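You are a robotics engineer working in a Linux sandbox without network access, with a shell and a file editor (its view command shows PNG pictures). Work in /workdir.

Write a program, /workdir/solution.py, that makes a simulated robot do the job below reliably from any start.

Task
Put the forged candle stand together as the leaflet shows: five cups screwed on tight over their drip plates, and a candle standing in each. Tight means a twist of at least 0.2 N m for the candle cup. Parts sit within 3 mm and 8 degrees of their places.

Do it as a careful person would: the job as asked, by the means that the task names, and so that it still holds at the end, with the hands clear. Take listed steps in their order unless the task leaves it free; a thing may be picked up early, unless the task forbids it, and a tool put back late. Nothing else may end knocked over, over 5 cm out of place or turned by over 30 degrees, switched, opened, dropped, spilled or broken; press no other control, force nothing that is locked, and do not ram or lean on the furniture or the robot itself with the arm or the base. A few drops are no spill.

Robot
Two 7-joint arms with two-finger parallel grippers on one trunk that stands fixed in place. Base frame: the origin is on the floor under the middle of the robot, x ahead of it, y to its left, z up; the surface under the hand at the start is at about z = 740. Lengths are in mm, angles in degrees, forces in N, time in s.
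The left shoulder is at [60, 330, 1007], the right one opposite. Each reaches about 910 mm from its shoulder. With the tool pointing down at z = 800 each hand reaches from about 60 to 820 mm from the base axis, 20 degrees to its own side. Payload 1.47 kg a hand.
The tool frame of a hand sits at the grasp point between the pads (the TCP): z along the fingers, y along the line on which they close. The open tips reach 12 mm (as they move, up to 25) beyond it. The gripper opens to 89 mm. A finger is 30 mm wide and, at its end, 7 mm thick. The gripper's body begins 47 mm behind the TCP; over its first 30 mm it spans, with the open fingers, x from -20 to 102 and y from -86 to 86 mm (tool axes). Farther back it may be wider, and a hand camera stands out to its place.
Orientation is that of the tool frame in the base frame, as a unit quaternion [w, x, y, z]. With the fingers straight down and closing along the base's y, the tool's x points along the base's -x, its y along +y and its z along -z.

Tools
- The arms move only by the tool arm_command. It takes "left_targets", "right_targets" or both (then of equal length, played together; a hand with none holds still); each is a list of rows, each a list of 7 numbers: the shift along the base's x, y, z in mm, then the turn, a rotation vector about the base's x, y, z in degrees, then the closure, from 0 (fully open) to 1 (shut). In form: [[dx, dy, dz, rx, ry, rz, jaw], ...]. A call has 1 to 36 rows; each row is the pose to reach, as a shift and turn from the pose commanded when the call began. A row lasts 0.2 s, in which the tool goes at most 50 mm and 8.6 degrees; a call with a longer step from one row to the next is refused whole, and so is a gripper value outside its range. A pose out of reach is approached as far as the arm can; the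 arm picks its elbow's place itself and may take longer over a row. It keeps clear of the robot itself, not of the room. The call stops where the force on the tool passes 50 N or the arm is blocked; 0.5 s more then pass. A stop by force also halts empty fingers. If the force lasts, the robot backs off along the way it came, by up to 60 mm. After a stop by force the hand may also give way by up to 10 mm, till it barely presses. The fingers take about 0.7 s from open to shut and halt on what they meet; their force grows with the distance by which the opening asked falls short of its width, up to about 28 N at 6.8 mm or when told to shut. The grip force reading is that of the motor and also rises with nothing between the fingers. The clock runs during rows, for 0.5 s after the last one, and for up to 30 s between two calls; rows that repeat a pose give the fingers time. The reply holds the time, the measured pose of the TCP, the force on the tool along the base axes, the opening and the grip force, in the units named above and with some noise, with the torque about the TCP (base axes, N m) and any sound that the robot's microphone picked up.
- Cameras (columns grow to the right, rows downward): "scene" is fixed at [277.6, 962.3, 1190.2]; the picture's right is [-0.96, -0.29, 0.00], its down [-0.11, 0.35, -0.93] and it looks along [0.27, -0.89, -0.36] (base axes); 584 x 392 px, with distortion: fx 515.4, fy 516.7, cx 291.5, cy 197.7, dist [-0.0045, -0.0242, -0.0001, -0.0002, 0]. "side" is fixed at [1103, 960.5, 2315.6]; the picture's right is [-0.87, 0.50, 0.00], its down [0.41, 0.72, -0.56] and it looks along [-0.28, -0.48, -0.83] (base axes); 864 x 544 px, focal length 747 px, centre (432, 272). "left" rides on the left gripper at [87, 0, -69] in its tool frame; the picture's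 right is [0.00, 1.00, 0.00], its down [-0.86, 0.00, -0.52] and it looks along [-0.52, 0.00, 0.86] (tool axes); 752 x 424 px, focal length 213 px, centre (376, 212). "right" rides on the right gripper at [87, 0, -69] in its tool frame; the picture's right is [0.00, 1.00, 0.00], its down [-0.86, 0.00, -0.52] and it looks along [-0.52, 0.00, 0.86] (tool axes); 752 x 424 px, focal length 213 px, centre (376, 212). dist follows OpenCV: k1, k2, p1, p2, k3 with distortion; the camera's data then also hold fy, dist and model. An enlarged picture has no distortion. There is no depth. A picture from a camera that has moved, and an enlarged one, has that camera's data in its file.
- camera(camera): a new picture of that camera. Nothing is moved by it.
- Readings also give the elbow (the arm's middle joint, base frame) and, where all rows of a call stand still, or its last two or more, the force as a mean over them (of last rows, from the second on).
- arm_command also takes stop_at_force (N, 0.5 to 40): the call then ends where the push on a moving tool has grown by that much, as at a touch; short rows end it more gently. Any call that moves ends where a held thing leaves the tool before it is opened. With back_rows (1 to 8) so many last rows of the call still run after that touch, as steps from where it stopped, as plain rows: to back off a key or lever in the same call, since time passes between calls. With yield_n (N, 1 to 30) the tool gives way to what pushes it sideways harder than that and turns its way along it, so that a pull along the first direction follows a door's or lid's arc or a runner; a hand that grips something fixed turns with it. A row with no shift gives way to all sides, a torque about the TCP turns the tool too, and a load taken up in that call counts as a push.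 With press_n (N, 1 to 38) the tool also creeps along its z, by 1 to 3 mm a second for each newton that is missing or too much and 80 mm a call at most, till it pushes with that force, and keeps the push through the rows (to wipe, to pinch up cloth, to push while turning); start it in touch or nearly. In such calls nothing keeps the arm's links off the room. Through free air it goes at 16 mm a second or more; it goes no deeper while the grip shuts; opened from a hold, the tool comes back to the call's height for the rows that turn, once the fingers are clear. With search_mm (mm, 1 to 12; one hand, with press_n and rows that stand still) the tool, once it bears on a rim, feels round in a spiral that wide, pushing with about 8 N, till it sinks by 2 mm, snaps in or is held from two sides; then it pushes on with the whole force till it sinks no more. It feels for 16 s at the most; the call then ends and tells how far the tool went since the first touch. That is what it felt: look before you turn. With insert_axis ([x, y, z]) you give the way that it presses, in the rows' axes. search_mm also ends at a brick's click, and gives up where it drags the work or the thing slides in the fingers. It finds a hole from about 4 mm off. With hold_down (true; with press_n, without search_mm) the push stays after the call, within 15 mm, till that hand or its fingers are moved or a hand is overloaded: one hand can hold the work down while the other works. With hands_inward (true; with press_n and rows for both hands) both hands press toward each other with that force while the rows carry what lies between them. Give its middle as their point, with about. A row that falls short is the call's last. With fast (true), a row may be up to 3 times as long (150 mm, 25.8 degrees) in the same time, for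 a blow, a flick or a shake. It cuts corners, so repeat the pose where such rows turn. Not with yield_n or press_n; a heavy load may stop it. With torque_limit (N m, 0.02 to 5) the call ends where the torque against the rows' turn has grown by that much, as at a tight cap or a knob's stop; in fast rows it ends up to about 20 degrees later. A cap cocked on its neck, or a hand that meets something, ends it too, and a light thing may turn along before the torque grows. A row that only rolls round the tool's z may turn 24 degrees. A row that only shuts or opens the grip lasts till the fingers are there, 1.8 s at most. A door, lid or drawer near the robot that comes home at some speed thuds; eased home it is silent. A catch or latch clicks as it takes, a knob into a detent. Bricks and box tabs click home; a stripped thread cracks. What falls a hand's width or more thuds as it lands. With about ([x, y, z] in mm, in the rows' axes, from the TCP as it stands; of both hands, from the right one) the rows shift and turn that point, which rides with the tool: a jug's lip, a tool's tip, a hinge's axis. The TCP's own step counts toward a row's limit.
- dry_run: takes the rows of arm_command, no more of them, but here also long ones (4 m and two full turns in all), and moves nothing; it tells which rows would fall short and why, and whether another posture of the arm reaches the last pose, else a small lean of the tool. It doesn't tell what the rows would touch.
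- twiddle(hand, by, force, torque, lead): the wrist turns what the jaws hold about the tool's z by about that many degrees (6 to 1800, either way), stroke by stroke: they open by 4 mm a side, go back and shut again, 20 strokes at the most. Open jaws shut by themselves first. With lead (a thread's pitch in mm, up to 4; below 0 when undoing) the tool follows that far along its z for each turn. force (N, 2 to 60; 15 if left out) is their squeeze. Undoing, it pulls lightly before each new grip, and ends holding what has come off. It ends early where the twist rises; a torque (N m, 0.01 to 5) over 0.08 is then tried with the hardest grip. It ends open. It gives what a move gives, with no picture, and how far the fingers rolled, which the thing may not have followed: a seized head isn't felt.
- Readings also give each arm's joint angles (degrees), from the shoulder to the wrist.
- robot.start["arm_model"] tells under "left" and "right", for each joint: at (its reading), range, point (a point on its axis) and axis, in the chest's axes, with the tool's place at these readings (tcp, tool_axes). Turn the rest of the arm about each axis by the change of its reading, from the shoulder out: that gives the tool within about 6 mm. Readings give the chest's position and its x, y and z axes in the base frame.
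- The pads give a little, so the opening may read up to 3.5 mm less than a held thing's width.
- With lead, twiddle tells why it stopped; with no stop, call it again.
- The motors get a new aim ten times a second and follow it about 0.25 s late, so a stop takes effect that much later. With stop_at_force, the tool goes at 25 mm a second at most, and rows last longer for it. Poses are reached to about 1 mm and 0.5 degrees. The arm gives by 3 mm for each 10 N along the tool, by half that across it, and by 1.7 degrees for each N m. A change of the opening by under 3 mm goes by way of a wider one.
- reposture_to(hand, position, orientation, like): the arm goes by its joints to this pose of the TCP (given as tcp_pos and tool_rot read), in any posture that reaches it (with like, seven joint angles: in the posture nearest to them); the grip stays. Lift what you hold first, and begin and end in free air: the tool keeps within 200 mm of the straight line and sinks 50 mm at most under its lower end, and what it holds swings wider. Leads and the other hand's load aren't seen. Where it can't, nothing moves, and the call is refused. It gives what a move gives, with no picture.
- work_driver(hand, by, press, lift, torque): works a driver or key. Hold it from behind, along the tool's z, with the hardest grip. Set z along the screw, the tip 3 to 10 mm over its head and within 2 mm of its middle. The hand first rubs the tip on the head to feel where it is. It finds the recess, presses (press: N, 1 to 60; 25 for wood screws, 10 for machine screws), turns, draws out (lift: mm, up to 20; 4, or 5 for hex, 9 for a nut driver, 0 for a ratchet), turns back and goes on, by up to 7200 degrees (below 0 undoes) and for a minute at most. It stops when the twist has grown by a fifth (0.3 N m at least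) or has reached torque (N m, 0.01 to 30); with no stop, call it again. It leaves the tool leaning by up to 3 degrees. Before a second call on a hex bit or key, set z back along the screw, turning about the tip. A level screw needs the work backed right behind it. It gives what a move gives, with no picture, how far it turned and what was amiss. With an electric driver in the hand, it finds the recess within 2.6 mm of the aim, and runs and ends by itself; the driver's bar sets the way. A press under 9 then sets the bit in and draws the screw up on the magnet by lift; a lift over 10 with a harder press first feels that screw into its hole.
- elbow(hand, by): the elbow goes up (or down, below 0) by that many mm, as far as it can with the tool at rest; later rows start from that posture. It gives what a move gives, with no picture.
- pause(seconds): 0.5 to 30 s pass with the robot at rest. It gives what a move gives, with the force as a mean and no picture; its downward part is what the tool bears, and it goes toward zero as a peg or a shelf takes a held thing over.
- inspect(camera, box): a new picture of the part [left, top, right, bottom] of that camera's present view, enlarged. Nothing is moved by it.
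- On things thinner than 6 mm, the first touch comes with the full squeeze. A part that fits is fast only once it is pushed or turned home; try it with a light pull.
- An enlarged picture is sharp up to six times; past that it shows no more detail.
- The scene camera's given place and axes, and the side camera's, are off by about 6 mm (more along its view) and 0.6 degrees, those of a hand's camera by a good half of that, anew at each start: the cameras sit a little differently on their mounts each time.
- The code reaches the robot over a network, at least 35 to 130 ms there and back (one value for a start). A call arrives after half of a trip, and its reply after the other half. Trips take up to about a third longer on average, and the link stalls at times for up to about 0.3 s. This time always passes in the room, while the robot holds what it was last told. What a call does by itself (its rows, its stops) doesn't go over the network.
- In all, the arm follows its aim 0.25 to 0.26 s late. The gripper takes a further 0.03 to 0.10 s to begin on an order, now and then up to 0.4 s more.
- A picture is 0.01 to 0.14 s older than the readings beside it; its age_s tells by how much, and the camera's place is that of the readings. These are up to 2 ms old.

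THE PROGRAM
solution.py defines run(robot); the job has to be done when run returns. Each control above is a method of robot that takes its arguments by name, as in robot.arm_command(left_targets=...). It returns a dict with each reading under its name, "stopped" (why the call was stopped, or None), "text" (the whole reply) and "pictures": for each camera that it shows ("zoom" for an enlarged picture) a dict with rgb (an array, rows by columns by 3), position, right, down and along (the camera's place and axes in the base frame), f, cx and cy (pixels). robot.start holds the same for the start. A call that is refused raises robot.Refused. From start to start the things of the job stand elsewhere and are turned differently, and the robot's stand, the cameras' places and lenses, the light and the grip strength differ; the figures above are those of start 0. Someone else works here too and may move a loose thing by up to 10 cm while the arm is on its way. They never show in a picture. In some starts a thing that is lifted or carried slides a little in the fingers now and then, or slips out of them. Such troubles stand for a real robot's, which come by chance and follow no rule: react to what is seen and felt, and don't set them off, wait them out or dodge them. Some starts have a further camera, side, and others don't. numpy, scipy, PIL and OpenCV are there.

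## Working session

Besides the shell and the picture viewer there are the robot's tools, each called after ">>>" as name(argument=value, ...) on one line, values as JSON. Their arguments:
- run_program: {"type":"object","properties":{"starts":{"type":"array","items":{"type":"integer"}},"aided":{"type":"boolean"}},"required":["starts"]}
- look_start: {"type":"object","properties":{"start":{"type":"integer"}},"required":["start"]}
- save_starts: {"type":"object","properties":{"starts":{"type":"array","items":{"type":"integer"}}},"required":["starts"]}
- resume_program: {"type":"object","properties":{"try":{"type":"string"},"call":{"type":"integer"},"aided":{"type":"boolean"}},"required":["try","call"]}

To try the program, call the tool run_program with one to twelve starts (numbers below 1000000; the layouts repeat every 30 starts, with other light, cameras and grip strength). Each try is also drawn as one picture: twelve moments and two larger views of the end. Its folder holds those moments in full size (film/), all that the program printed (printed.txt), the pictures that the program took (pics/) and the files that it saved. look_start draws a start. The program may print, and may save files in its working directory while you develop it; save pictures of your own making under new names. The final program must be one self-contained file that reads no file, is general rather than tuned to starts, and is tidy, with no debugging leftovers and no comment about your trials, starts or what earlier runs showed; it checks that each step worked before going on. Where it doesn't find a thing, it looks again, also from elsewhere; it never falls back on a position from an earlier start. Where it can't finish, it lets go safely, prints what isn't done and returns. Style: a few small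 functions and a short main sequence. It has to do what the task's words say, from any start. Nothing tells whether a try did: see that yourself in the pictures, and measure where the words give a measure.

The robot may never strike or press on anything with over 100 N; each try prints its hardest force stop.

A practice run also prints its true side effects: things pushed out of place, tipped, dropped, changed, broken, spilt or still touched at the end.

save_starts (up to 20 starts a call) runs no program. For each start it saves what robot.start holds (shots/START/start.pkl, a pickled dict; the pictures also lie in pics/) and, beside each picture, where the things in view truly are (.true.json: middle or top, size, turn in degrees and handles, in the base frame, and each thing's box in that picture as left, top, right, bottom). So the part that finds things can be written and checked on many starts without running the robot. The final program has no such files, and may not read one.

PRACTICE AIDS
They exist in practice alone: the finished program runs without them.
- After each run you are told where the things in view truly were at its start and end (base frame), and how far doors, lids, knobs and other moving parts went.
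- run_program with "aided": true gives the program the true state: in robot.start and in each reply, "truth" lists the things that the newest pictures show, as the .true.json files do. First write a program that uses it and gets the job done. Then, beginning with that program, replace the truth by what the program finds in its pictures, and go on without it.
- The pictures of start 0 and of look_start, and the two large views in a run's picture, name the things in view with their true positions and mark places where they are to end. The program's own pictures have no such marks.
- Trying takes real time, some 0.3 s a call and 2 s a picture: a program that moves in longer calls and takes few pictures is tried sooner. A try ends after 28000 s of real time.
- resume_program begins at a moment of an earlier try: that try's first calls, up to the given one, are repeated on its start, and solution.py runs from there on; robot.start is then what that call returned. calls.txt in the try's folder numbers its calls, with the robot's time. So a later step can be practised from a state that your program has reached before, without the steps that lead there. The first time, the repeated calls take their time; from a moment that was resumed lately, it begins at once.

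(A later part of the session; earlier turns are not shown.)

```bash
cd /workdir && cat src/e_scene.py src/f_job.py
```

```text
# ---------------------------------------------------------------- the scene

LOOKOUTS = [(360, 480, 120, 10), (720, 480, 60, 10), (540, 600, -60, 40), (720, 300, -60, 25),
            (720, 180, 0, 25), (480, 240, 0, 25), (360, 120, 30, 25)]


class Scene:
    """The hands, and what they have seen on the table."""

    def __init__(self, robot):
        self.hands = [Hand(robot, side) for side in ("left", "right")]
        self.stand, self.loose, self.fixed, self.spots = None, [], NOTHING, NOTHING
        self.reserved = NOTHING

    def points(self, *without):
        things = [thing for thing in (self.stand, *self.loose) if thing and thing not in without]
        return np.vstack([self.fixed, *(thing.points() for thing in things)])

    def travel(self, hand, goal):
        """Takes the hand to the goal, after the other one has gone out of its way."""
        for other in self.hands:
            if other is not hand and not other.rests():
                other.travel(other.rest, self.points(other.held))
        hand.travel(goal, self.points(hand.held))

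    def look_round(self, hand, offset):
        height = max(1020, self.stand.points()[:, 2].max() + 65 if self.stand else 0)
        views = []
        for x, y, yaw, tilt in LOOKOUTS:
            self.travel(hand, hand.drawn_in(aim((x - offset, y * hand.sign, height), (yaw - offset) * hand.sign, tilt)))
            if hand.width > 12:
                hand.grip(9)
            views.append(hand.look())
        if not hand.mount.any():
            hand.mount = calibrate(views)
        return views

    def survey(self):
        """Finds the stand and all that is not yet on it; looks again from elsewhere if something is missing."""
        views = []
        for offset in (0, 40):
            views += [view for hand in self.hands for view in self.look_round(hand, offset)]
            votes = vote(views)
            self.fixed, top = fixtures(votes), table_top(votes)
            self.spots = np.c_[np.argwhere(ndimage.binary_erosion(top, iterations=20)[::8, ::8]) * 8 * CELL[:2]
                               + CORNER[:2]]
            for share in votes.values():
                share[top == 0] = 0
            stand = self.stand or Thing("foot", shift(z=TABLE))
            if not find_stand(stand, views, votes):
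                missing = ["foot"]
                continue
            wanted = {name: count - len(stand.places(name)) for name, count in COUNTS.items()}
            self.stand, self.loose = stand, search(views, votes, wanted, [stand])
            missing = [name for name in wanted if sum(thing.name == name for thing in self.loose) < wanted[name]]
            if not missing:
                return
        print("Not found:", ", ".join(missing))
        if "foot" in missing:
            raise Trouble("the foot is not in sight")


def find_stand(stand, views, votes):
    turned = spin(z=heading(stand.pose[:, 0]))
    fits = [fit(stand.edges, pose @ turned, nearest_views(views, pose[:3, 3] + 100 * UP), (9, 9, 0, 0, 0, 90),
                blurs=(4, 2, 0)) for _, pose in guesses("foot", shift(z=TABLE), votes, 3)]
    pose, score = max(fits, key=lambda entry: entry[1], default=(None, 0))
    if score > .35:
        stand.pose = pose
        erase(votes, stand.points()[stand.points()[:, 2] < TABLE + 30])
    return score > .35


# ---------------------------------------------------------------- picking up and putting down

TILTS = (0, 15, 25, 35, 45, 55, 65, -20, -35)
Plan = namedtuple("Plan", "hand hold goal")


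def pinch(point, yaw, tilt, width, depth):
    """The tool pose that has the point well between the pads, and the fingertips depth under it."""
    inset = depth / (np.cos(np.radians(tilt)) + abs(np.sin(np.radians(tilt))))
    return aim(point, yaw, tilt) @ shift(np.sign(tilt) * max(15.5 - inset, 0), 0, inset - fingertip(width))


def grasps(thing, tilt):
    """The tool poses with this tilt for holding the thing."""
    kind = thing.kind
    point = apply(thing.pose, (0, 0, kind.grip))
    if thing.name == "foot" or thing.name in SEATS:
        yaws = heading(thing.pose[:, 0]) + np.arange(0, 360, 90 if thing.name == "foot" else 180)
    else:
        yaws = heading(thing.pose[:, 2]) + np.array([0, 180]) if 30 < lean(thing.pose) < 150 else range(0, 360, 15)
    return [pinch(point, yaw, tilt, kind.width, min(kind.depth, point[2] - TABLE - 2.5)) for yaw in yaws]


def backed(tool, distance=60):
    return tool @ shift(z=-distance)


def around(points, pose):
    """The points that an arm working at this pose could meet."""
    return points[(np.linalg.norm(points - pose[:3, 3], axis=1) < 260) | (points[:, 2] > TABLE + 70)]


def effort(hand, tool, width, points, rise):
    """How awkward it is to come to this tool pose and to rise from it; infinite if it cannot be done."""
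    if not (hand.reaches(tool) and hand.reaches(shift(z=rise) @ tool)):
        return np.inf
    room = min(hand.room(pose, width, points) for pose in (tool, backed(tool)))
    return np.inf if room < 0 else (1.5 * max(10 - room, 0) + max(hand.stretch(tool) - 600, 0) / 4
                                    + abs(hand.twist(tool)[0]) / 15 + 5 * hand.rests())


def ranked(scene, thing, tools, points):
    """Each hand's two easiest of the tool poses, as effort, hand and the thing's pose in the hand."""
    own = thing.points()[np.linalg.norm(thing.points() - tools[0][:3, 3], axis=1) > 45]
    points, best = around(np.r_[points, own], tools[0]), []
    for hand in scene.hands:
        rated = [(effort(hand, tool, thing.kind.width + 18, points, 35), hand, np.linalg.inv(tool) @ thing.pose)
                 for tool in tools]
        best += sorted(rated, key=first)[:2]
    return [entry for entry in best if entry[0] < np.inf]


def alike(name, pose):
    """The poses in which such a thing is as good as at this pose."""
    poses = [pose @ spin(z=yaw) for yaw in range(0, 360, 180 if name in SEATS else 15)]
    if name in STACK and name not in SEATS:
        poses += [pose @ shift(z=KINDS[name].height) @ spin(x=180) for pose in poses]
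    return poses


def plan_carry(scene, thing, place, rise, tilts=TILTS):
    """The easiest way to take the thing to the place, or None."""
    points, best = scene.points(thing), (np.inf, None)
    there = around(points[np.linalg.norm(points[:, :2] - place[:2, 3], axis=1) > 16], place)
    for tilt in tilts:
        for cost, hand, hold in ranked(scene, thing, grasps(thing, tilt), points) if abs(tilt) < best[0] else ():
            for goal in alike(thing.name, place):
                end = goal @ np.linalg.inv(hold)
                if end[2, 2] < -.4 and abs(tilt) + cost < best[0]:
                    total = abs(tilt) + cost + effort(hand, end, thing.kind.width + 14, there, rise)
                    best = min(best, (total, Plan(hand, hold, goal)), key=first)
    return best[1]


def sight(scene, hand, thing, spread):
    """Finds the thing again, near where it was, in an enlarged picture."""
    near = thing.edges[np.linalg.norm(apply(thing.pose, thing.edges[:, :3]) - hand.pose[:3, 3], axis=1) < 230]
    if thing.name == "candle" and lean(thing.pose) < 30:
        near = near[near[:, 2] > 18]
    view = hand.look(apply(thing.pose, near[:, :3]))
    pose, score = fit(near, thing.pose, [view], spread, scene.points(thing), blurs=(3, 1, 0))
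    if score < .4:
        raise Trouble(f"the {thing.name} is not where it was")
    thing.pose = pose


def take(scene, hand, thing, hold):
    """Looks at the thing from close by and closes the fingers on it."""
    scene.travel(hand, backed(thing.pose @ np.linalg.inv(hold)))
    hand.grip(thing.kind.width + 18)
    fallen, tall = lean(thing.pose) > 8, thing.name == "candle"
    turn = 25 if thing.name == "foot" else 8 * (fallen or thing.name in SEATS)
    sight(scene, hand, thing, (10, 10, 3 * fallen, *[4 * (fallen or tall)] * 2, turn))
    tool = thing.pose @ np.linalg.inv(hold)
    hand.move(backed(tool, 40))
    if hand.move(tool, touch=8) and np.linalg.norm(step_between(tool, hand.pose)[:3]) > 3:
        raise Trouble(f"the fingers met something on their way to the {thing.name}")
    hand.grip(0)
    hand.held, hand.hold = thing, np.linalg.inv(hand.pose) @ thing.pose
    hand.hold[1, 3] = hold[1, 3]
    if hand.width < thing.kind.width / 2:
        hand.held = None
        raise Trouble(f"the fingers missed the {thing.name}")


def pick_up(scene, thing, plan):
    take(scene, plan.hand, thing, plan.hold)
    plan.hand.move(shift(z=35) @ plan.hand.pose, pace=12)


def let_go(hand, distance=50):
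    hand.held = None
    hand.grip(min(hand.width + 16, 89))
    hand.move(hand.drawn_in(backed(hand.pose, distance)), pace=20)


def check_hold(hand, view):
    """Finds how the held thing sits between the fingers, and tells by how much that differs from before."""
    thing, before = hand.held, hand.pose @ hand.hold
    pose, score = fit(thing.edges, before, [view], (7, 1, 7, 2, 12, 2), axes=hand.pose[:3, :3], blurs=(2, 1, .4, 0))
    if score < .35:
        raise Trouble(f"the {thing.name} has moved in the fingers")
    thing.pose, hand.hold = pose, np.linalg.inv(hand.pose) @ pose
    return abs(step_between(before, pose)).max()


def put_down(scene, hand, goal):
    """Stands the held thing on the table."""
    def tool(height):
        return shift(z=height) @ goal @ np.linalg.inv(hand.hold)
    scene.travel(hand, tool(30))
    hand.move(tool(12))
    hand.move(tool(-8), touch=3)
    hand.held.pose = goal
    let_go(hand)


def free_spots(scene, thing):
    """Upright poses on the table with space round them, the nearest first."""
    taken = cKDTree(np.r_[scene.points(thing), scene.reserved][:, :2])
    spots = scene.spots[[min(np.linalg.norm(spot - hand.shoulder[:2]) for hand in scene.hands) < 660
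                         and spot[0] > 290 for spot in scene.spots]]
    outline = thinned(thing.outline * (1, 1, 0), 10)
    poses = [shift(*spot, TABLE) @ spin(z=yaw) for spot in spots for yaw in ((0, 45, 90, 135) if thing.name in SEATS else (0,))]
    rated = []
    for pose in poses:
        space = taken.query(apply(pose, outline)[:, :2])[0].min()
        if space > 25:
            rated.append((np.linalg.norm(pose[:2, 3] - thing.pose[:2, 3]) + 10 * max(70 - space, 0), pose))
    return [pose for _, pose in sorted(rated, key=first)]


def park(scene, thing):
    """Moves the thing to a free spot within easy reach; tells whether a hand could."""
    tilts = [tilt for tilt in TILTS if ranked(scene, thing, grasps(thing, tilt), scene.points(thing))]
    for spot in free_spots(scene, thing)[:60:5] if tilts else ():
        plan = plan_carry(scene, thing, spot, 30, tilts)
        if plan:
            pick_up(scene, thing, plan)
            put_down(scene, plan.hand, plan.goal)
            return True
    return False


# ---------------------------------------------------------------- sliding

def glide(start, end, pace):
    step = step_between(start, end)
    count = int(max(np.linalg.norm(step[:3]), 2.5 * abs(step[5])) / pace) + 1
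    return [nudged(start, step * part, start[:3, 3]) for part in np.arange(1, count + 1) / count]


def plan_slide(scene, thing, options, ends, claim):
    """The cheapest slide to one of the ends (cost, pose): its plan, the area it needs and the things in that area.

    The claim, in the thing's own axes, is an area round its end in which nothing else should stand.
    """
    others = [other for other in (scene.stand, *scene.loose) if other is not thing]
    plots = [thinned(points * (1, 1, 0), 5) for points in (scene.fixed, *(other.points() for other in others))]
    owner = np.repeat(np.arange(len(plots)), [len(plot) for plot in plots])
    fees = np.array([3000] + [{"foot": 3000, "plate": 1500, "candle": 1500}.get(other.name, 300 if other.name in SEATS else 100)
                              for other in others])
    outline, plots, rated = thinned(thing.outline * (1, 1, 0), 12), np.vstack(plots), []
    for cost, end in ends:
        swept = np.vstack([apply(pose, outline) for pose in glide(thing.pose, end, 20)]) * (1, 1, 0)
        area = np.r_[swept, apply(end, claim) * (1, 1, 0)]
        close = cKDTree(area).query(plots, distance_upper_bound=14)[0] < 14
        close[owner == 0] = cKDTree(swept).query(plots[owner == 0], distance_upper_bound=10)[0] < 10
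        hit = np.unique(owner[close])
        rated.append((cost + fees[hit].sum(), end, area, [others[index - 1] for index in hit if fees[index] < 1000]))
    holds = sorted(((tilt + cost, hand, hold) for tilt, tools in options
                    for cost, hand, hold in ranked(scene, thing, tools, scene.points(thing))), key=first)
    for _, end, area, blockers in sorted(rated, key=first)[:60]:
        points = scene.points(thing, *blockers)
        for _, hand, hold in holds:
            if all(effort(hand, pose @ np.linalg.inv(hold), 30, points, 0) < np.inf for pose in glide(thing.pose, end, 60)[::-1]):
                return Plan(hand, hold, end), area, blockers
    raise Trouble(f"no way to slide the {thing.name} within reach")


def slide(scene, thing, options, ends, claim=NOTHING, lift=0):
    """Clears the way, then draws the thing over the table, bearing so much of its weight."""
    plan, area, blockers = plan_slide(scene, thing, options, ends, claim)
    hand, reserved = plan.hand, scene.reserved
    scene.reserved = np.r_[reserved, area]
    while blockers:
        moved = next((blocker for blocker in blockers if park(scene, blocker)), None)
        if not moved:
            raise Trouble(f"the {blockers[0].name} is in the way of the {thing.name}")
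        blockers.remove(moved)
    scene.reserved = reserved
    take(scene, hand, thing, plan.hold)
    for pose in glide(thing.pose, plan.goal, 70):
        hand.send([(0, 0, np.clip(.25 * (lift + hand.force[2]), -3, 3), 0, 0, 0)])
        goal = pose @ np.linalg.inv(hand.hold)
        goal[2, 3], hand.lag = hand.pose[2, 3], np.zeros(6)
        hand.move(goal, pace=10)
    hand.send([(0, 0, .3 * hand.force[2], 0, 0, 0)])
    thing.pose = shift(*thing.pose[:2, 3], TABLE) @ spin(z=heading(thing.pose[:, 0]))
    let_go(hand)
    sight(scene, hand, thing, (10, 10, 0, 0, 0, 12))


def bring_foot_in(scene):
    """Slides the foot to where both hands can work straight down on all five seats."""
    foot = scene.stand
    spots = np.mgrid[-170:171:10, -170:171:10, 0:1].reshape(3, -1).T
    across = np.sort(abs(spots[:, :2]), 1)[:, 0]
    claim = spots[(np.linalg.norm(spots, axis=1) < 100) | (across < 55) & (np.hypot(spots[:, 0] / 170, spots[:, 1] / 140) < 1)]
    ends = []
    for x, y in np.mgrid[380:520:20, -140:141:20].reshape(2, -1).T:
        far = max(np.hypot(x - hand.shoulder[0], y - hand.shoulder[1]) for hand in scene.hands)
        ends += [(max(far - 490, 0) + abs(turn), shift(x, y, TABLE) @ spin(z=heading(foot.pose[:, 0]) + turn))
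                 for turn in (0, 30, -30, 60, -60) if far < 560]
    slide(scene, foot, [(tilt, grasps(foot, tilt)) for tilt in TILTS[:6]], ends, claim, lift=11)
    scene.reserved = apply(foot.pose, claim)


def bring_arm_in(scene, arm):
    """Slides an arm by one of its seats until a hand can take it by the hub."""
    span, rise = SEATS[arm.name]
    options = [(tilt, [pinch(apply(arm.pose, (x, 0, rise - 2)), yaw, tilt, 24, 10) for yaw in range(0, 360, 15)])
               for x in (span, -span) for tilt in TILTS[:6]]
    ends = []
    for x, y, turn in np.mgrid[-210:1:30, -120:121:30, -60:61:20].reshape(3, -1).T:
        moved = Thing(arm.name, nudged(arm.pose, np.array([x, y, 0, 0, 0, turn]), arm.pose[:3, 3]))
        if any(hand.reaches(shift(15, 0, 40) @ tool) for hand in scene.hands
               for tilt in (0, 25, 35) for tool in grasps(moved, tilt)):
            ends.append((np.hypot(x, y) / 2 + abs(turn), moved.pose))
    slide(scene, arm, options, ends, np.mgrid[-20:21:10, -50:51:10, 0:1].reshape(3, -1).T)


# ---------------------------------------------------------------- the job

def entry_height(name):
    """How far over its place a part first meets the post, stud or cup that guides it."""
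    return KINDS["foot"].height - STACK[name] if name in STACK else {"plate": 10, "cup": 8.5, "candle": 24.5}[name]


def fetch(scene, name, place):
    """Picks up such a part in a way that suits its place; first brings it within reach if need be."""
    goal = scene.stand.pose @ place
    lowest = shift(z=max(entry_height(name) - KINDS[name].grip - 52, 0)) @ goal
    for _ in range(4):
        things = sorted((thing for thing in scene.loose if thing.name == name),
                        key=lambda thing: np.linalg.norm(thing.pose[:2, 3] - goal[:2, 3]))
        if not things:
            raise Trouble(f"no {name} in sight")
        for thing in things:
            rise = goal[2, 3] + entry_height(name) + 28 - lowest[2, 3]
            plan = plan_carry(scene, thing, lowest, rise, (0,) if name == "cup" else TILTS)
            if plan:
                pick_up(scene, thing, plan)
                return plan.hand, place @ np.linalg.inv(lowest) @ plan.goal
        if not any(park(scene, thing) for thing in things):
            if name not in SEATS:
                break
            bring_arm_in(scene, things[0])
    raise Trouble(f"no hand can take the {name}")


def line_up(scene, hand, place):
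    """Holds the part over its place and looks at both. Returns the place as seen."""
    thing, stand = hand.held, scene.stand
    entry = entry_height(thing.name)
    goal = stand.pose @ place
    base = apply(place, (0, 0, thing.kind.height * (place[2, 2] < 0)))
    offset = stand.edges[:, :3] - base - entry * UP
    guide = stand.edges[(np.linalg.norm(offset[:, :2], axis=1) < 28) & (offset[:, 2] > (-60 if thing.name in STACK else -entry - 12))]
    seen = stand.pose
    for _ in range(3):
        hover = shift(z=entry + 28) @ goal @ np.linalg.inv(hand.hold)
        if np.linalg.norm(hover[:3, 3] - hand.pose[:3, 3]) > 70:
            scene.travel(hand, hover)
        else:
            hand.move(hover)
        held = thing.points()
        view = hand.look(np.r_[held[np.linalg.norm(held - hand.pose[:3, 3], axis=1) < 75], apply(seen, guide[:, :3])])
        change = check_hold(hand, view)
        seen, score = fit(guide, seen, [view], (10, 10, 1, 0, 0, 0), thing.points(), blurs=(3, 1, .4, 0))
        if score < .35:
            raise Trouble("the stand is not where it was")
        change, goal = max(change, np.linalg.norm((seen @ place - goal)[:3, 3])), seen @ place
        if change < 4:
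            break
    return goal


def lower(scene, hand, place):
    """Lowers the held part over its guide, as far as the hand can follow it. Returns its place as seen."""
    name = hand.held.name
    entry = entry_height(name)
    for _ in range(4):
        goal = line_up(scene, hand, place)
        tool = goal @ np.linalg.inv(hand.hold)
        top = apply(np.linalg.inv(tool), scene.stand.pose[:3, 3] + KINDS["foot"].height * UP)
        end = max((top[2] + 42) / tool[2, 2], -2) if name in STACK else -2
        for height in (entry + 12, entry + 3):
            hand.move(shift(z=height) @ tool)
        hand.move(shift(z=end) @ tool, touch=6 if name in STACK else 4)
        left = hand.pose[2, 3] - tool[2, 3]
        LOG.append(f"lower {name}: entry {entry} end {end:.1f} left {left:.1f} miss {step_between(tool, hand.pose)} F {hand.force}")
        if left < (entry if name == "cup" else max(end, 0) + 2.5):
            return goal
        hand.move(shift(z=entry + 20) @ tool, pace=15)
    raise Trouble(f"the {name} does not go on")


def screw(hand):
    """Turns the cup until it is tight."""
    hand.held = None
    for _ in range(5):
        reply = hand.call("twiddle", hand=hand.side, by=1440, lead=1, torque=.3)
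        LOG.append(reply["text"])
        if "twist" in reply["text"]:
            break
    hand.jaw = float(1 - hand.width / 89)


def mount(scene, name, place):
    """Puts one part on its place and checks that it sits there."""
    hand, place = fetch(scene, name, place)
    part = hand.held
    goal = lower(scene, hand, place)
    if name == "cup":
        screw(hand)
    let_go(hand, 40)
    part.pose = goal
    view = hand.look(part.points())
    tilt = 5 * (name not in STACK or name in SEATS)
    part.pose, score = fit(part.edges, goal, [view], (1, 1, 12, tilt, tilt, 6 * (name in SEATS)), scene.stand.points(), blurs=(3, 1, 0))
    off = step_between(goal, part.pose)
    LOG.append(f"mounted {name}: score {score:.2f} off {off}")
    if score < .35 or abs(off[2]) > 2.5:
        raise Trouble(f"the {name} does not sit on its place")
    scene.loose.remove(part)
    scene.stand.add(part)


def seats(stand):
    """The five seats in the stand's axes, the middle one first."""
    return [shift(z=190)] + [shift(*apply(stand.places(name)[0], (x, 0, 0))[:2], STACK[name] + rise)
                             for name, (span, rise) in SEATS.items() for x in (span, -span)]


def free_hands(scene):
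    """Sets down what a hand still holds and takes both hands up."""
    for hand in scene.hands:
        if hand.held is scene.stand:
            let_go(hand)
        hand.move(hand.drawn_in(shift(z=40) @ hand.pose), pace=15)
        if hand.held:
            put_down(scene, hand, free_spots(scene, hand.held)[0])


def insist(scene, step, *arguments):
    """Does the step; after any trouble it frees the hands, looks at everything anew and tries again."""
    for attempt in range(5):
        try:
            if attempt:
                free_hands(scene)
                scene.survey()
            return step(scene, *arguments)
        except Trouble as trouble:
            print("Trouble:", trouble)
            LOG.append(f"TROUBLE {trouble}")
    raise Trouble("gave up")


def run(robot):
    scene = Scene(robot)
    for hand in scene.hands:
        hand.move(shift(z=max(1040 - hand.pose[2, 3], 0)) @ hand.pose)
        hand.unwind()
    scene.survey()
    insist(scene, bring_foot_in)
    for name, height in STACK.items():
        insist(scene, mount, name, shift(z=height) @ spin(z=90 * (name == "short arm")))
    for name, height, order in (("plate", 0, 1), ("cup", 1.5, 1), ("candle", 11, -1)):
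        for seat in seats(scene.stand)[::order]:
            insist(scene, mount, name, shift(z=height) @ seat)
```

```bash
cd /workdir && cat dev/tail.py dev/lib.py dev/build.sh dev/fs.py dev/mock.py dev/data.py; ls dev; ls runs 2>/dev/null || ls -d */
```

```text
# ---- development harness
import os as _os, time as _time, pickle as _pickle, traceback as _tb
np.set_printoptions(suppress=True,precision=1,linewidth=250)
class _Log(list):
    clock=0; calls=0; pics=0
    def append(s,x):
        if isinstance(x,str): open('log.txt','a').write(f'[{s.clock:.0f}s c{s.calls}] {x}\n')
LOG=_Log()
class _Robot:
    def __init__(s,r): s.r=r; s.start=r.start; s.Refused=r.Refused
    def __getattr__(s,k):
        def f(**kw):
            r=getattr(s.r,k)(**kw); LOG.calls+=1; LOG.clock=r.get('clock',LOG.clock)
            if r.get('pictures'): LOG.pics+=1; LOG.truth=r.get('truth')
            if k=='arm_command':
                side='left' if 'left_targets' in kw else 'right'; rows=kw[side+'_targets']
                extra=' | '.join(l for l in r['text'].split('\n') if not l.startswith(('left_','right_','chest','clock')) and 'joints allow' not in l)
                open('moves.txt','a').write(f"[{LOG.clock:.0f}s c{LOG.calls}] {side} n={len(rows)} {np.array(rows[-1])} -> {r[side+'_tcp_pos']} w={r[side+'_grip_width']} F={r[side+'_contact_force']} T={r[side+'_wrist_torque']} q={np.round(r[side+'_joint angles']).astype(int)} {extra}\n")
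                if extra and 'as much as was asked' not in extra: LOG.append('NOTE '+extra[:200])
            return r
        return f
_fit=fit
def fit(edges,pose,views,spread,blockers=NOTHING,**kw):
    p,sc=_fit(edges,pose,views,spread,blockers,**kw)
    if len(views)==1:
        import sys; who=sys._getframe(1).f_code.co_name; v=views[0]; n=len(_os.listdir('fits'))//2
        LOG.append(f'  fit#{n} {who} {sc:.2f} at {p[:3,3]} moved {step_between(pose,p)}')
        im=(255*(v.rgb/255.)**.7).astype('u1')
        for u in v.pixel(visible(edges,p,v,blockers)[0]): cv2.circle(im,tuple((u*8).round().astype(int).tolist()),8,(0,255,0),-1,cv2.LINE_AA,3)
        cv2.putText(im,f'{n} {who} {sc:.2f}',(5,25),0,.9,(255,0,0),2); cv2.imwrite(f'fits/{n:03d}.jpg',im[...,::-1])
        d=dict(v.__dict__,fields={},rgb=cv2.imencode('.jpg',v.rgb,[1,97])[1])
        _pickle.dump((who,edges.astype('f4'),pose,d,spread,blockers[np.linalg.norm(blockers-v.eye,axis=1)<300].astype('f4'),kw,p,sc,getattr(LOG,'truth',None)),open(f'fits/{n:03d}.pkl','wb'))
    return p,sc
def _wrap(name,text):
    f=globals()[name]
    def g(*a,**k):
        LOG.append(name+' '+text(*a,**k)); return f(*a,**k)
    globals()[name]=g
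def _tool(p): return f'{p[:3,3]} yaw {wrap(heading(p[:3,1])+90):.0f} tilt {180-lean(p):.0f}'
_wrap('take',lambda sc,h,t,hold:f'{t.name} {h.side} '+_tool(t.pose@np.linalg.inv(hold)))
_wrap('put_down',lambda sc,h,g:f'{h.held.name} at {g[:3,3]}')
def _state(sc): return dict(stand=sc.stand and (sc.stand.pose,sc.stand.parts),loose=[(t.name,t.pose) for t in sc.loose],fixed=sc.fixed,spots=sc.spots,reserved=sc.reserved,hands=[(h.mount,h.bias,h.lag,h.jaw) for h in sc.hands])
def restore(sc,f):
    d=_pickle.load(open(f,'rb')); sc.stand=Thing('foot',d['stand'][0])
    for n,p in d['stand'][1]: sc.stand.add(Thing(n,sc.stand.pose@p))
    sc.loose=[Thing(*a) for a in d['loose']]; sc.fixed,sc.spots,sc.reserved=d['fixed'],d['spots'],d['reserved']
    for h,v in zip(sc.hands,d['hands']): h.mount,h.bias,h.lag,h.jaw=v
_insist=insist
def insist(sc,step,*a):
    _pickle.dump(_state(sc),open(f'state_{LOG.calls}.pkl','wb')); LOG.append(f'== {step.__name__} {a[0] if a else ""} cpu {_time.process_time():.0f}'); return _insist(sc,step,*a)
_vote=vote
def vote(views):
    _pickle.dump([dict(v.__dict__,fields={}) for v in views],open(f'views_{LOG.calls}.pkl','wb')); return _vote(views)
_survey=Scene.survey
def _s(sc):
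    _survey(sc); LOG.append('survey: foot %s %.0f; '%(sc.stand.pose[:2,3],heading(sc.stand.pose[:,0]))+'; '.join(f'{t.name} {t.pose[:3,3].round().astype(int)} {lean(t.pose):.0f} {t.score:.2f}' for t in sc.loose))
Scene.survey=_s
_run=run
def run(robot):
    _os.makedirs('fits',exist_ok=True)
    try: globals().get('experiment',_run)(_Robot(robot))
    except Exception: LOG.append('CRASH '+_tb.format_exc()); print('crash')
    LOG.append(f'end cpu {_time.process_time():.0f}')
import glob,pickle,os,sys,time; sys.path.insert(0,"/workdir/dev")
exec(''.join(open(f).read() for f in sorted(glob.glob('/workdir/src/[a-y]_*.py'))))
np.set_printoptions(suppress=True,precision=2,linewidth=200)
NAMES={'candle stand foot':'foot','twisted sleeve':'sleeve','long scrolled arm':'long arm','short scrolled arm':'short arm','brass collar':'collar','bright spindle':'spindle','drip plate':'plate','candle':'candle'}
def load(s,key='a'):
    f=sorted(glob.glob(f'/workdir/runs/*_start{s}/survey.pkl'))[-1]; S=pickle.load(open(f,'rb')); c=f.replace('survey','mount2')
    if not os.path.exists(c): pickle.dump({k:calibrate([View(p,np.zeros(6),9) for p in S['a'][k]]) for k in('left','right')},open(c,'wb'))
    M=pickle.load(open(c,'rb'))
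    if key not in S: return None,None
    return [View(p,M[k],p.get('width',9)) for k in M for p in S[key][k]],S[key]['truth']
def draw(v,edges,pose,blockers=np.zeros((0,3)),im=None,col=(0,255,0)):
    if im is None: im=(255*(v.rgb/255.)**.7).astype('u1')
    for u in v.pixel(visible(edges,pose,v,blockers)[0]): cv2.circle(im,tuple((u*8).round().astype(int).tolist()),7,col,-1,cv2.LINE_AA,3)
    return im
def sheet(ims,cols=2,sc=1.,f='/tmp/m.png'):
    W,H=int(752*sc),int(424*sc); o=[]
    for i in ims:
        k=min(W/i.shape[1],H/i.shape[0]); i=cv2.resize(i,None,fx=k,fy=k,interpolation=cv2.INTER_AREA)[:H,:W]; c=np.zeros((H,W,3),'u1'); c[:i.shape[0],:i.shape[1]]=i; o.append(c)
    while len(o)%cols: o.append(o[0]*0)
    cv2.imwrite(f,np.vstack([np.hstack(o[i:i+cols]) for i in range(0,len(o),cols)])[...,::-1])
LOG=[]
def getfit(run,n):
    who,edges,pose,d,spread,blockers,kw,p,sc,truth=pickle.load(open(glob.glob(f'/workdir/runs/{run}')[0]+f'/fits/{n:03d}.pkl','rb'))
    v=View.__new__(View); v.__dict__=dict(d,rgb=cv2.imdecode(d['rgb'],1)); return edges.astype(float),pose,v,spread,blockers,kw,p,sc,truth
def getviews(f):
    out=[]
    for d in pickle.load(open(f,'rb')): v=View.__new__(View); v.__dict__=d; out.append(v)
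    return out
def rectify(v,pose,R,k,g=.7):
    y,x=np.mgrid[R:-R:-1/k,-R:R:1/k]; return cv2.remap((255*(v.rgb/255.)**g).astype('u1'),v.pixel(apply(pose,np.dstack([x,y,0*x]))),None,2)
cd /workdir; cat src/[a-y]_*.py dev/tail.py $1 > solution.py; python3 -m py_compile solution.py
import sys,glob,cv2,numpy as np
run=sys.argv[1]; d=glob.glob(f'/workdir/runs/{run}')[0]; cols=int(sys.argv[2]); ims=[]
ids=[k for a in sys.argv[3:] for k in (range(int(a.split('-')[0]),int(a.split('-')[1])+1) if '-' in a else [int(a)])]
W=min(1500//cols,752); H=W*424//752
for k in ids: ims.append(cv2.resize(cv2.imread(f'{d}/fits/{k:03d}.jpg'),(W,H),interpolation=cv2.INTER_AREA))
while len(ims)%cols: ims.append(ims[0]*0)
cv2.imwrite('/tmp/m.png',np.vstack([np.hstack(ims[i:i+cols]) for i in range(0,len(ims),cols)]))
"""kinematic dry run of the whole job on found layouts: no physics, perfect sight"""
exec(open('/workdir/dev/lib.py').read())
class L(list):
    def append(s,x):
        if VERB: print('   ',x)
LOG=L(); VERB=os.environ.get('V')
class Robot:
    class Refused(Exception): pass
    def __init__(s):
        s.P={'left':aim((300,580,1060),50),'right':aim((300,-580,1060),-50)}; s.w={'left':9,'right':9}; s.t=0; s.start=dict(s.reply(),pictures={'left':0,'right':0}); s.n=0
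    def reply(s):
        r={'stopped':None,'text':'twist'}
        for k,p in s.P.items(): r.update({k+'_tcp_pos':p[:3,3],k+'_tool_rot':np.roll(Rotation.from_matrix(p[:3,:3]).as_quat(),1),k+'_grip_width':s.w[k],k+'_contact_force':[0,0,0]})
        return r
    def arm_command(s,left_targets=None,right_targets=None,**kw):
        k='left' if left_targets else 'right'; R=np.array(left_targets or right_targets); d=np.diff(np.r_[np.zeros((1,6)),R[:,:6]],axis=0)
        assert np.linalg.norm(d[:,:3],axis=1).max()<50 and np.linalg.norm(d[:,3:],axis=1).max()<8.6,(d,)
        s.P[k]=nudged(s.P[k],R[-1,:6],s.P[k][:3,3]); s.t+=.2*len(R)+.6; s.n+=1
        if R[-1,6]<1: s.w[k]=89*(1-R[-1,6])
        elif s.w[k]>18 and not R[:,:6].any() and s.open: s.w[k]-=18
        s.open=R[-1,6]<1
        return s.reply()
    def twiddle(s,**k): return s.reply()
Hand.look=lambda s,p=None:None
def fit(e,p,*a,**k): return p,1
def check_hold(h,v): return 0
_take,_put,_route=take,put_down,Hand.route
def take(sc,h,t,hold):
    p=t.pose@np.linalg.inv(hold); OUT.append(f'{t.name[:4]}{h.side[0].upper()}{180-lean(p):.0f}'); _take(sc,h,t,hold)
def put_down(sc,h,g): OUT.append('>park'); _put(sc,h,g)
def route(s,g,p):
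    r=_route(s,g,p)
    if r[0]<-8: OUT.append(f'(room {r[0]:.0f})')
    return r
Hand.route=route
def insist(sc,step,*a):
    step(sc,*a)
    if step is bring_foot_in: OUT.append(f'->{sc.stand.pose[:2,3].round()}')
Hand.unwind=lambda s:None
for s in map(int,sys.argv[1:]):
    F,fx,top=pickle.load(open(f'/tmp/found_a{s}.pkl','rb')); OUT=[]
    def survey(sc):
        sc.stand=Thing(*F[0]); sc.loose=[Thing(*f) for f in F[1:]]; sc.fixed=fx
        sc.spots=np.argwhere(ndimage.binary_erosion(top,iterations=20)[::8,::8])*8*CELL[:2]+CORNER[:2]
    Scene.survey=survey; r=Robot(); t=time.time()
    try: run(r)
    except Trouble as e: OUT.append(f'TROUBLE {e}')
    print(s,f'{r.t:.0f}s {r.n} calls cpu {time.time()-t:.0f}:',*OUT,flush=True)
import json,glob,pickle,os
import numpy as np, cv2
def truth(s):
    th={}
    for f in sorted(glob.glob(f'/workdir/shots/{s}/pics/*.true.json')):
        for t in json.load(open(f))['things']:
            th[(t['name'],tuple(t['centre']))]=t
    return [th[k] for k in sorted(th)]
def start(s):
    return pickle.load(open(f'/workdir/shots/{s}/start.pkl','rb'))
def project(p,X):
    d=np.asarray(X,float)-p['position']
    z=d@p['along']; x=d@p['right']/z; y=d@p['down']/z
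    if 'dist' in p:
        k1,k2,p1,p2,k3=p['dist']; r2=x*x+y*y; g=1+k1*r2+k2*r2*r2+k3*r2**3
        x,y=x*g+2*p1*x*y+p2*(r2+2*x*x),y*g+p1*(r2+2*y*y)+2*p2*x*y
    return np.stack([p['f']*x+p['cx'],p.get('fy',p['f'])*y+p['cy']],-1),z
def ortho(p,z=740,x0=150,x1=1250,y0=-800,y1=800,res=2):
    xs=np.arange(x1,x0,-res); ys=np.arange(y1,y0,-res)
    X=np.stack(list(np.meshgrid(xs,ys,indexing='ij'))+[np.full((len(xs),len(ys)),z)],-1)
    uv,zz=project(p,X); uv[zz<1]=-5
    return cv2.remap(p['rgb'],uv[...,0].astype('f4'),uv[...,1].astype('f4'),cv2.INTER_LINEAR)
__pycache__
base.py
build.sh
cal.py
data.py
det.py
fs.py
lib.py
meas.py
mock.py
mont.py
sv.py
t_fit.py
t_search.py
tail.py
view.py
003_start0
004_start0
005_start0
006_start0
007_start0
008_start1
008_start2
009_start0
010_start0
011_start0
012_start16
013_start0
013_start1
013_start10
013_start11
013_start2
013_start3
013_start4
013_start5
013_start6
013_start7
013_start8
013_start9
014_start0
015_start0
015_start1
015_start2
015_start3
015_start4
015_start5
015_start6
015_start7
015_start8
015_start9
016_start0
```

View /workdir/start0/pics/000_scene.png

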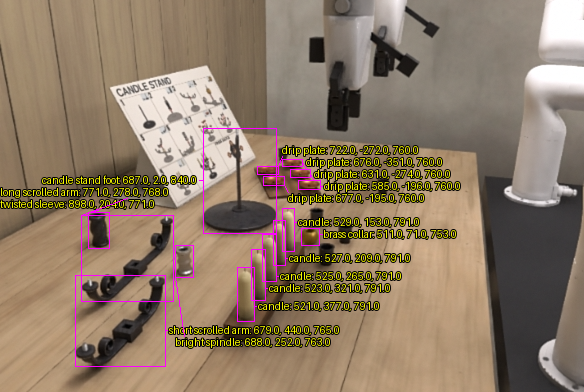

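View /workdir/start0/pics/000_side.png

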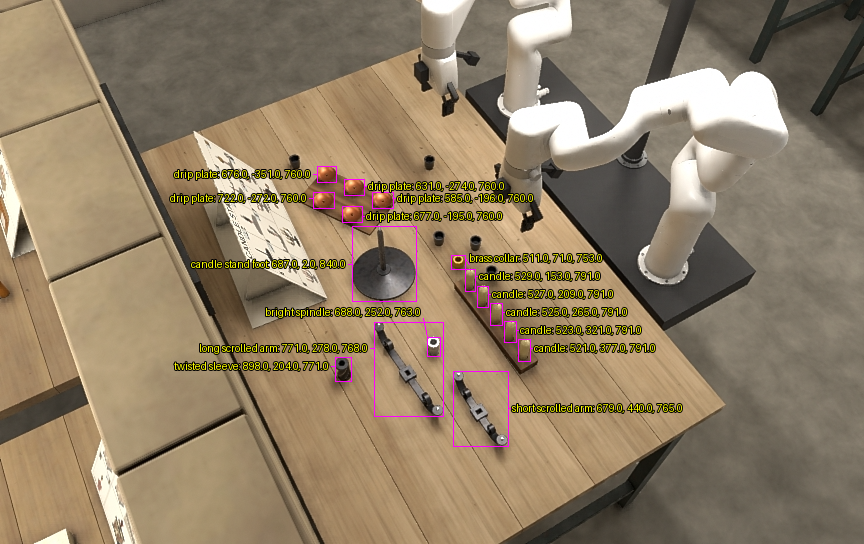

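```bash
cd /workdir && cut -c1-220 runs/016_start0/log.txt | head -50; ls runs/016_start0 runs/016_start0/pics | head -100 | tr '\n' ' '
```

```text
[64s c35] survey: foot [688.1   1.8] 2; plate [ 723 -273  756] 0 1.46; plate [ 678 -195  756] 0 1.45; sleeve [898 204 740] 0 1.42; plate [ 631 -274  756] 0 1.42; plate [ 677 -352  756] 0 1.40; collar [511  71 740] 0 1.40
[64s c35] == bring_foot_in  cpu 22
[64s c35] take cup right [518.5 -13.1 778.7] yaw 30 tilt 0
[89s c38]   fit#0 sight 0.95 at [519.1 -13.4 740. ] moved [ 0.6 -0.2  0.   0.   0.   0. ]
[94s c42] put_down cup at [370. 114. 740.]
[102s c47] take foot right [687.3   1.8 907.1] yaw 2 tilt 15
[106s c50]   fit#1 sight 0.87 at [688.6   2.  740. ] moved [ 0.6  0.2  0.   0.   0.  -4.6]
[128s c67]   fit#2 sight 0.06 at [381.4 -91.  740. ] moved [ 3.3 10.8  0.   0.   0.  12. ]
[128s c67] TROUBLE the foot is not where it was
[184s c100] survey: foot [ 459.3 -144.4] -31; plate [ 678 -195  756] 0 1.48; plate [ 631 -274  756] 0 1.47; plate [ 723 -273  756] 0 1.45; sleeve [898 204 740] 0 1.44; plate [ 677 -352  756] 0 1.42; plate [ 586 -196  756
[184s c100] take foot right [ 459.3 -144.4  903.9] yaw 59 tilt 0
[204s c103]   fit#3 sight 0.87 at [ 459.8 -143.9  740. ] moved [0.5 0.5 0.  0.  0.  2.8]
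[217s c114]   fit#4 sight 0.84 at [ 381.1 -101.6  740. ] moved [ 2.  -0.4  0.   0.   0.  -0.5]
[217s c114] == mount sleeve cpu 45
[217s c114] take sleeve left [892.2 205.7 812.3] yaw -15 tilt 45
[228s c118]   fit#5 sight 1.06 at [897.3 204.4 740. ] moved [-1.1  0.4  0.   0.   0.   0. ]
[239s c124]   fit#6 check_hold 1.17 at [ 383.2 -104.5  964. ] moved [ 2.8 -3.8 -6.1 -3.7 -2.5  0.3]
[239s c124]   fit#7 line_up 0.83 at [ 380.1 -101.1  739. ] moved [-0.9  0.5 -1.   0.   0.   0. ]
[240s c126]   fit#8 check_hold 1.06 at [ 381.2 -101.3  972.8] moved [ 1.5  0.9  3.4  0.8 -1.5  1.1]
[240s c126]   fit#9 line_up 0.75 at [ 380.  -101.3  740. ] moved [-0.1 -0.3  1.   0.   0.   0. ]
[248s c129] lower sleeve: entry 177 end 40.5 left 41.4 miss [ 0.6 -0.6 41.4 -0.  -0.  -0. ] F [ 0.2  0.2 -1.8]
[251s c132]   fit#10 mount 0.48 at [ 379.  -101.   757.7] moved [-1.   0.3 -6.3  0.   0.   0. ]
[251s c132] mounted sleeve: score 0.48 off [-1.   0.3 -6.3  0.   0.   0. ]
[251s c132] TROUBLE the sleeve does not sit on its place
[374s c197] survey: foot [ 380.8 -101.6] -31; plate [ 677 -352  756] 0 1.50; spindle [688 253 740] 0 1.49; collar [511  71 740] 0 1.48; plate [ 678 -195  756] 0 1.47; plate [ 724 -272  756] 0 1.43; plate [ 631 -274  756]
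[374s c197] TROUBLE no sleeve in sight
[513s c259] survey: foot [ 381.  -101.8] -29; plate [ 677 -352  756] 0 1.52; plate [ 678 -194  756] 0 1.47; collar [511  71 740] 0 1.47; spindle [688 252 740] 0 1.46; plate [ 631 -274  756] 0 1.44; plate [ 724 -272  756]
[513s c259] TROUBLE no sleeve in sight
[646s c321] survey: foot [ 380.9 -101.8] -29; plate [ 678 -195  756] 0 1.51; plate [ 677 -352  756] 0 1.49; collar [511  71 740] 0 1.47; spindle [688 252 740] 0 1.43; plate [ 631 -273  756] 0 1.40; plate [ 723 -272  756]
[646s c321] TROUBLE no sleeve in sight
[778s c383] survey: foot [ 380.9 -101.7] -29; plate [ 678 -195  756] 0 1.49; plate [ 677 -352  756] 0 1.49; collar [511  71 740] 0 1.48; plate [ 631 -274  756] 0 1.47; plate [ 723 -272  756] 0 1.43; spindle [688 252 740]
[778s c383] TROUBLE no sleeve in sight
[778s c383] CRASH Traceback (most recent call last):
  File "solution.py", line 1192, in run
    try: globals().get('experiment',_run)(_Robot(robot))
         ~~~~~~~~~~~~~~~~~~~~~~~~~~~~~~~~^^^^^^^^^^^^^^^
  File "solution.py", line 1127, in run
    insist(scene, mount, name, shift(z=height) @ spin(z=90 * (name == "short arm")))
    ~~~~~~^^^^^^^^^^^^^^^^^^^^^^^^^^^^^^^^^^^^^^^^^^^^^^^^^^^^^^^^^^^^^^^^^^^^^^^^^^
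  File "solution.py", line 1181, in insist
    _pickle.dump(_state(sc),open(f'state_{LOG.calls}.pkl','wb')); LOG.append(f'== {step.__name__} {a[0] if a else ""} cpu {_time.process_time():.0f}'); return _insist(sc,step,*a)
                                                                                                                                                               ~~~~~~~^^^^^^^^^^^^
  File "solution.py", line 1116, in insist
    raise Trouble("gave up")
<run_path>.Trouble: gave up

[778s c383] end cpu 179
runs/016_start0: calls.txt film film.png fits log.txt moves.txt pics printed.txt solution.py state_114.pkl state_35.pkl views_100.pkl views_167.pkl views_197.pkl views_229.pkl views_259.pkl views_291.pkl views_321.pkl views_35.pkl views_353.pkl views_383.pkl  runs/016_start0/pics: 000_left.json 000_left.png 000_right.json 000_right.png 000_scene.json 000_scene.png 000_side.json 000_side.png 009_left.json 009_left.png 011_left.json 011_left.png 014_left.json 014_left.png 016_left.json 016_left.png 019_left.json 019_left.png 021_left.json 021_left.png 023_left.json 023_left.png 028_right.json 028_right.png 031_right.json 031_right.png 033_right.json 033_right.png 036_right.json 036_right.png 038_right.json 038_right.png 041_right.json 041_right.png 043_right.json 043_right.png 047_zoom.json 047_zoom.png 062_zoom.json 062_zoom.png 082_zoom.json 082_zoom.png 088_left.json 088_left.png 090_left.json 090_left.png 093_left.json 093_left.png 095_left.json 095_left.png 097_left.json 097_left.png 100_left.json 100_left.png 102_left.json 102_left.png 107_right.json 107_right.png 109_right.json 109_right.png 112_right.json 112_right.png 114_right.json 114_right.png 116_right.json 116_right.png 118_right.json 118_right.png 121_right.json 121_right.png 125_zoom.json 125_zoom.png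 137_zoom.json 137_zoom.png 142_zoom.json 142_zoom.png 
```

```bash
cd /workdir && python3 dev/fs.py 016* 2 5-10 && head -40 runs/016_start0/calls.txt | tail -8 | cut -c1-200
```

```text
33 61.3 s camera
34 63.5 s arm_command
35 63.6 s camera
36 87.5 s arm_command
37 88.6 s arm_command
38 88.7 s inspect
39 89.7 s arm_command
40 91.9 s arm_command
```

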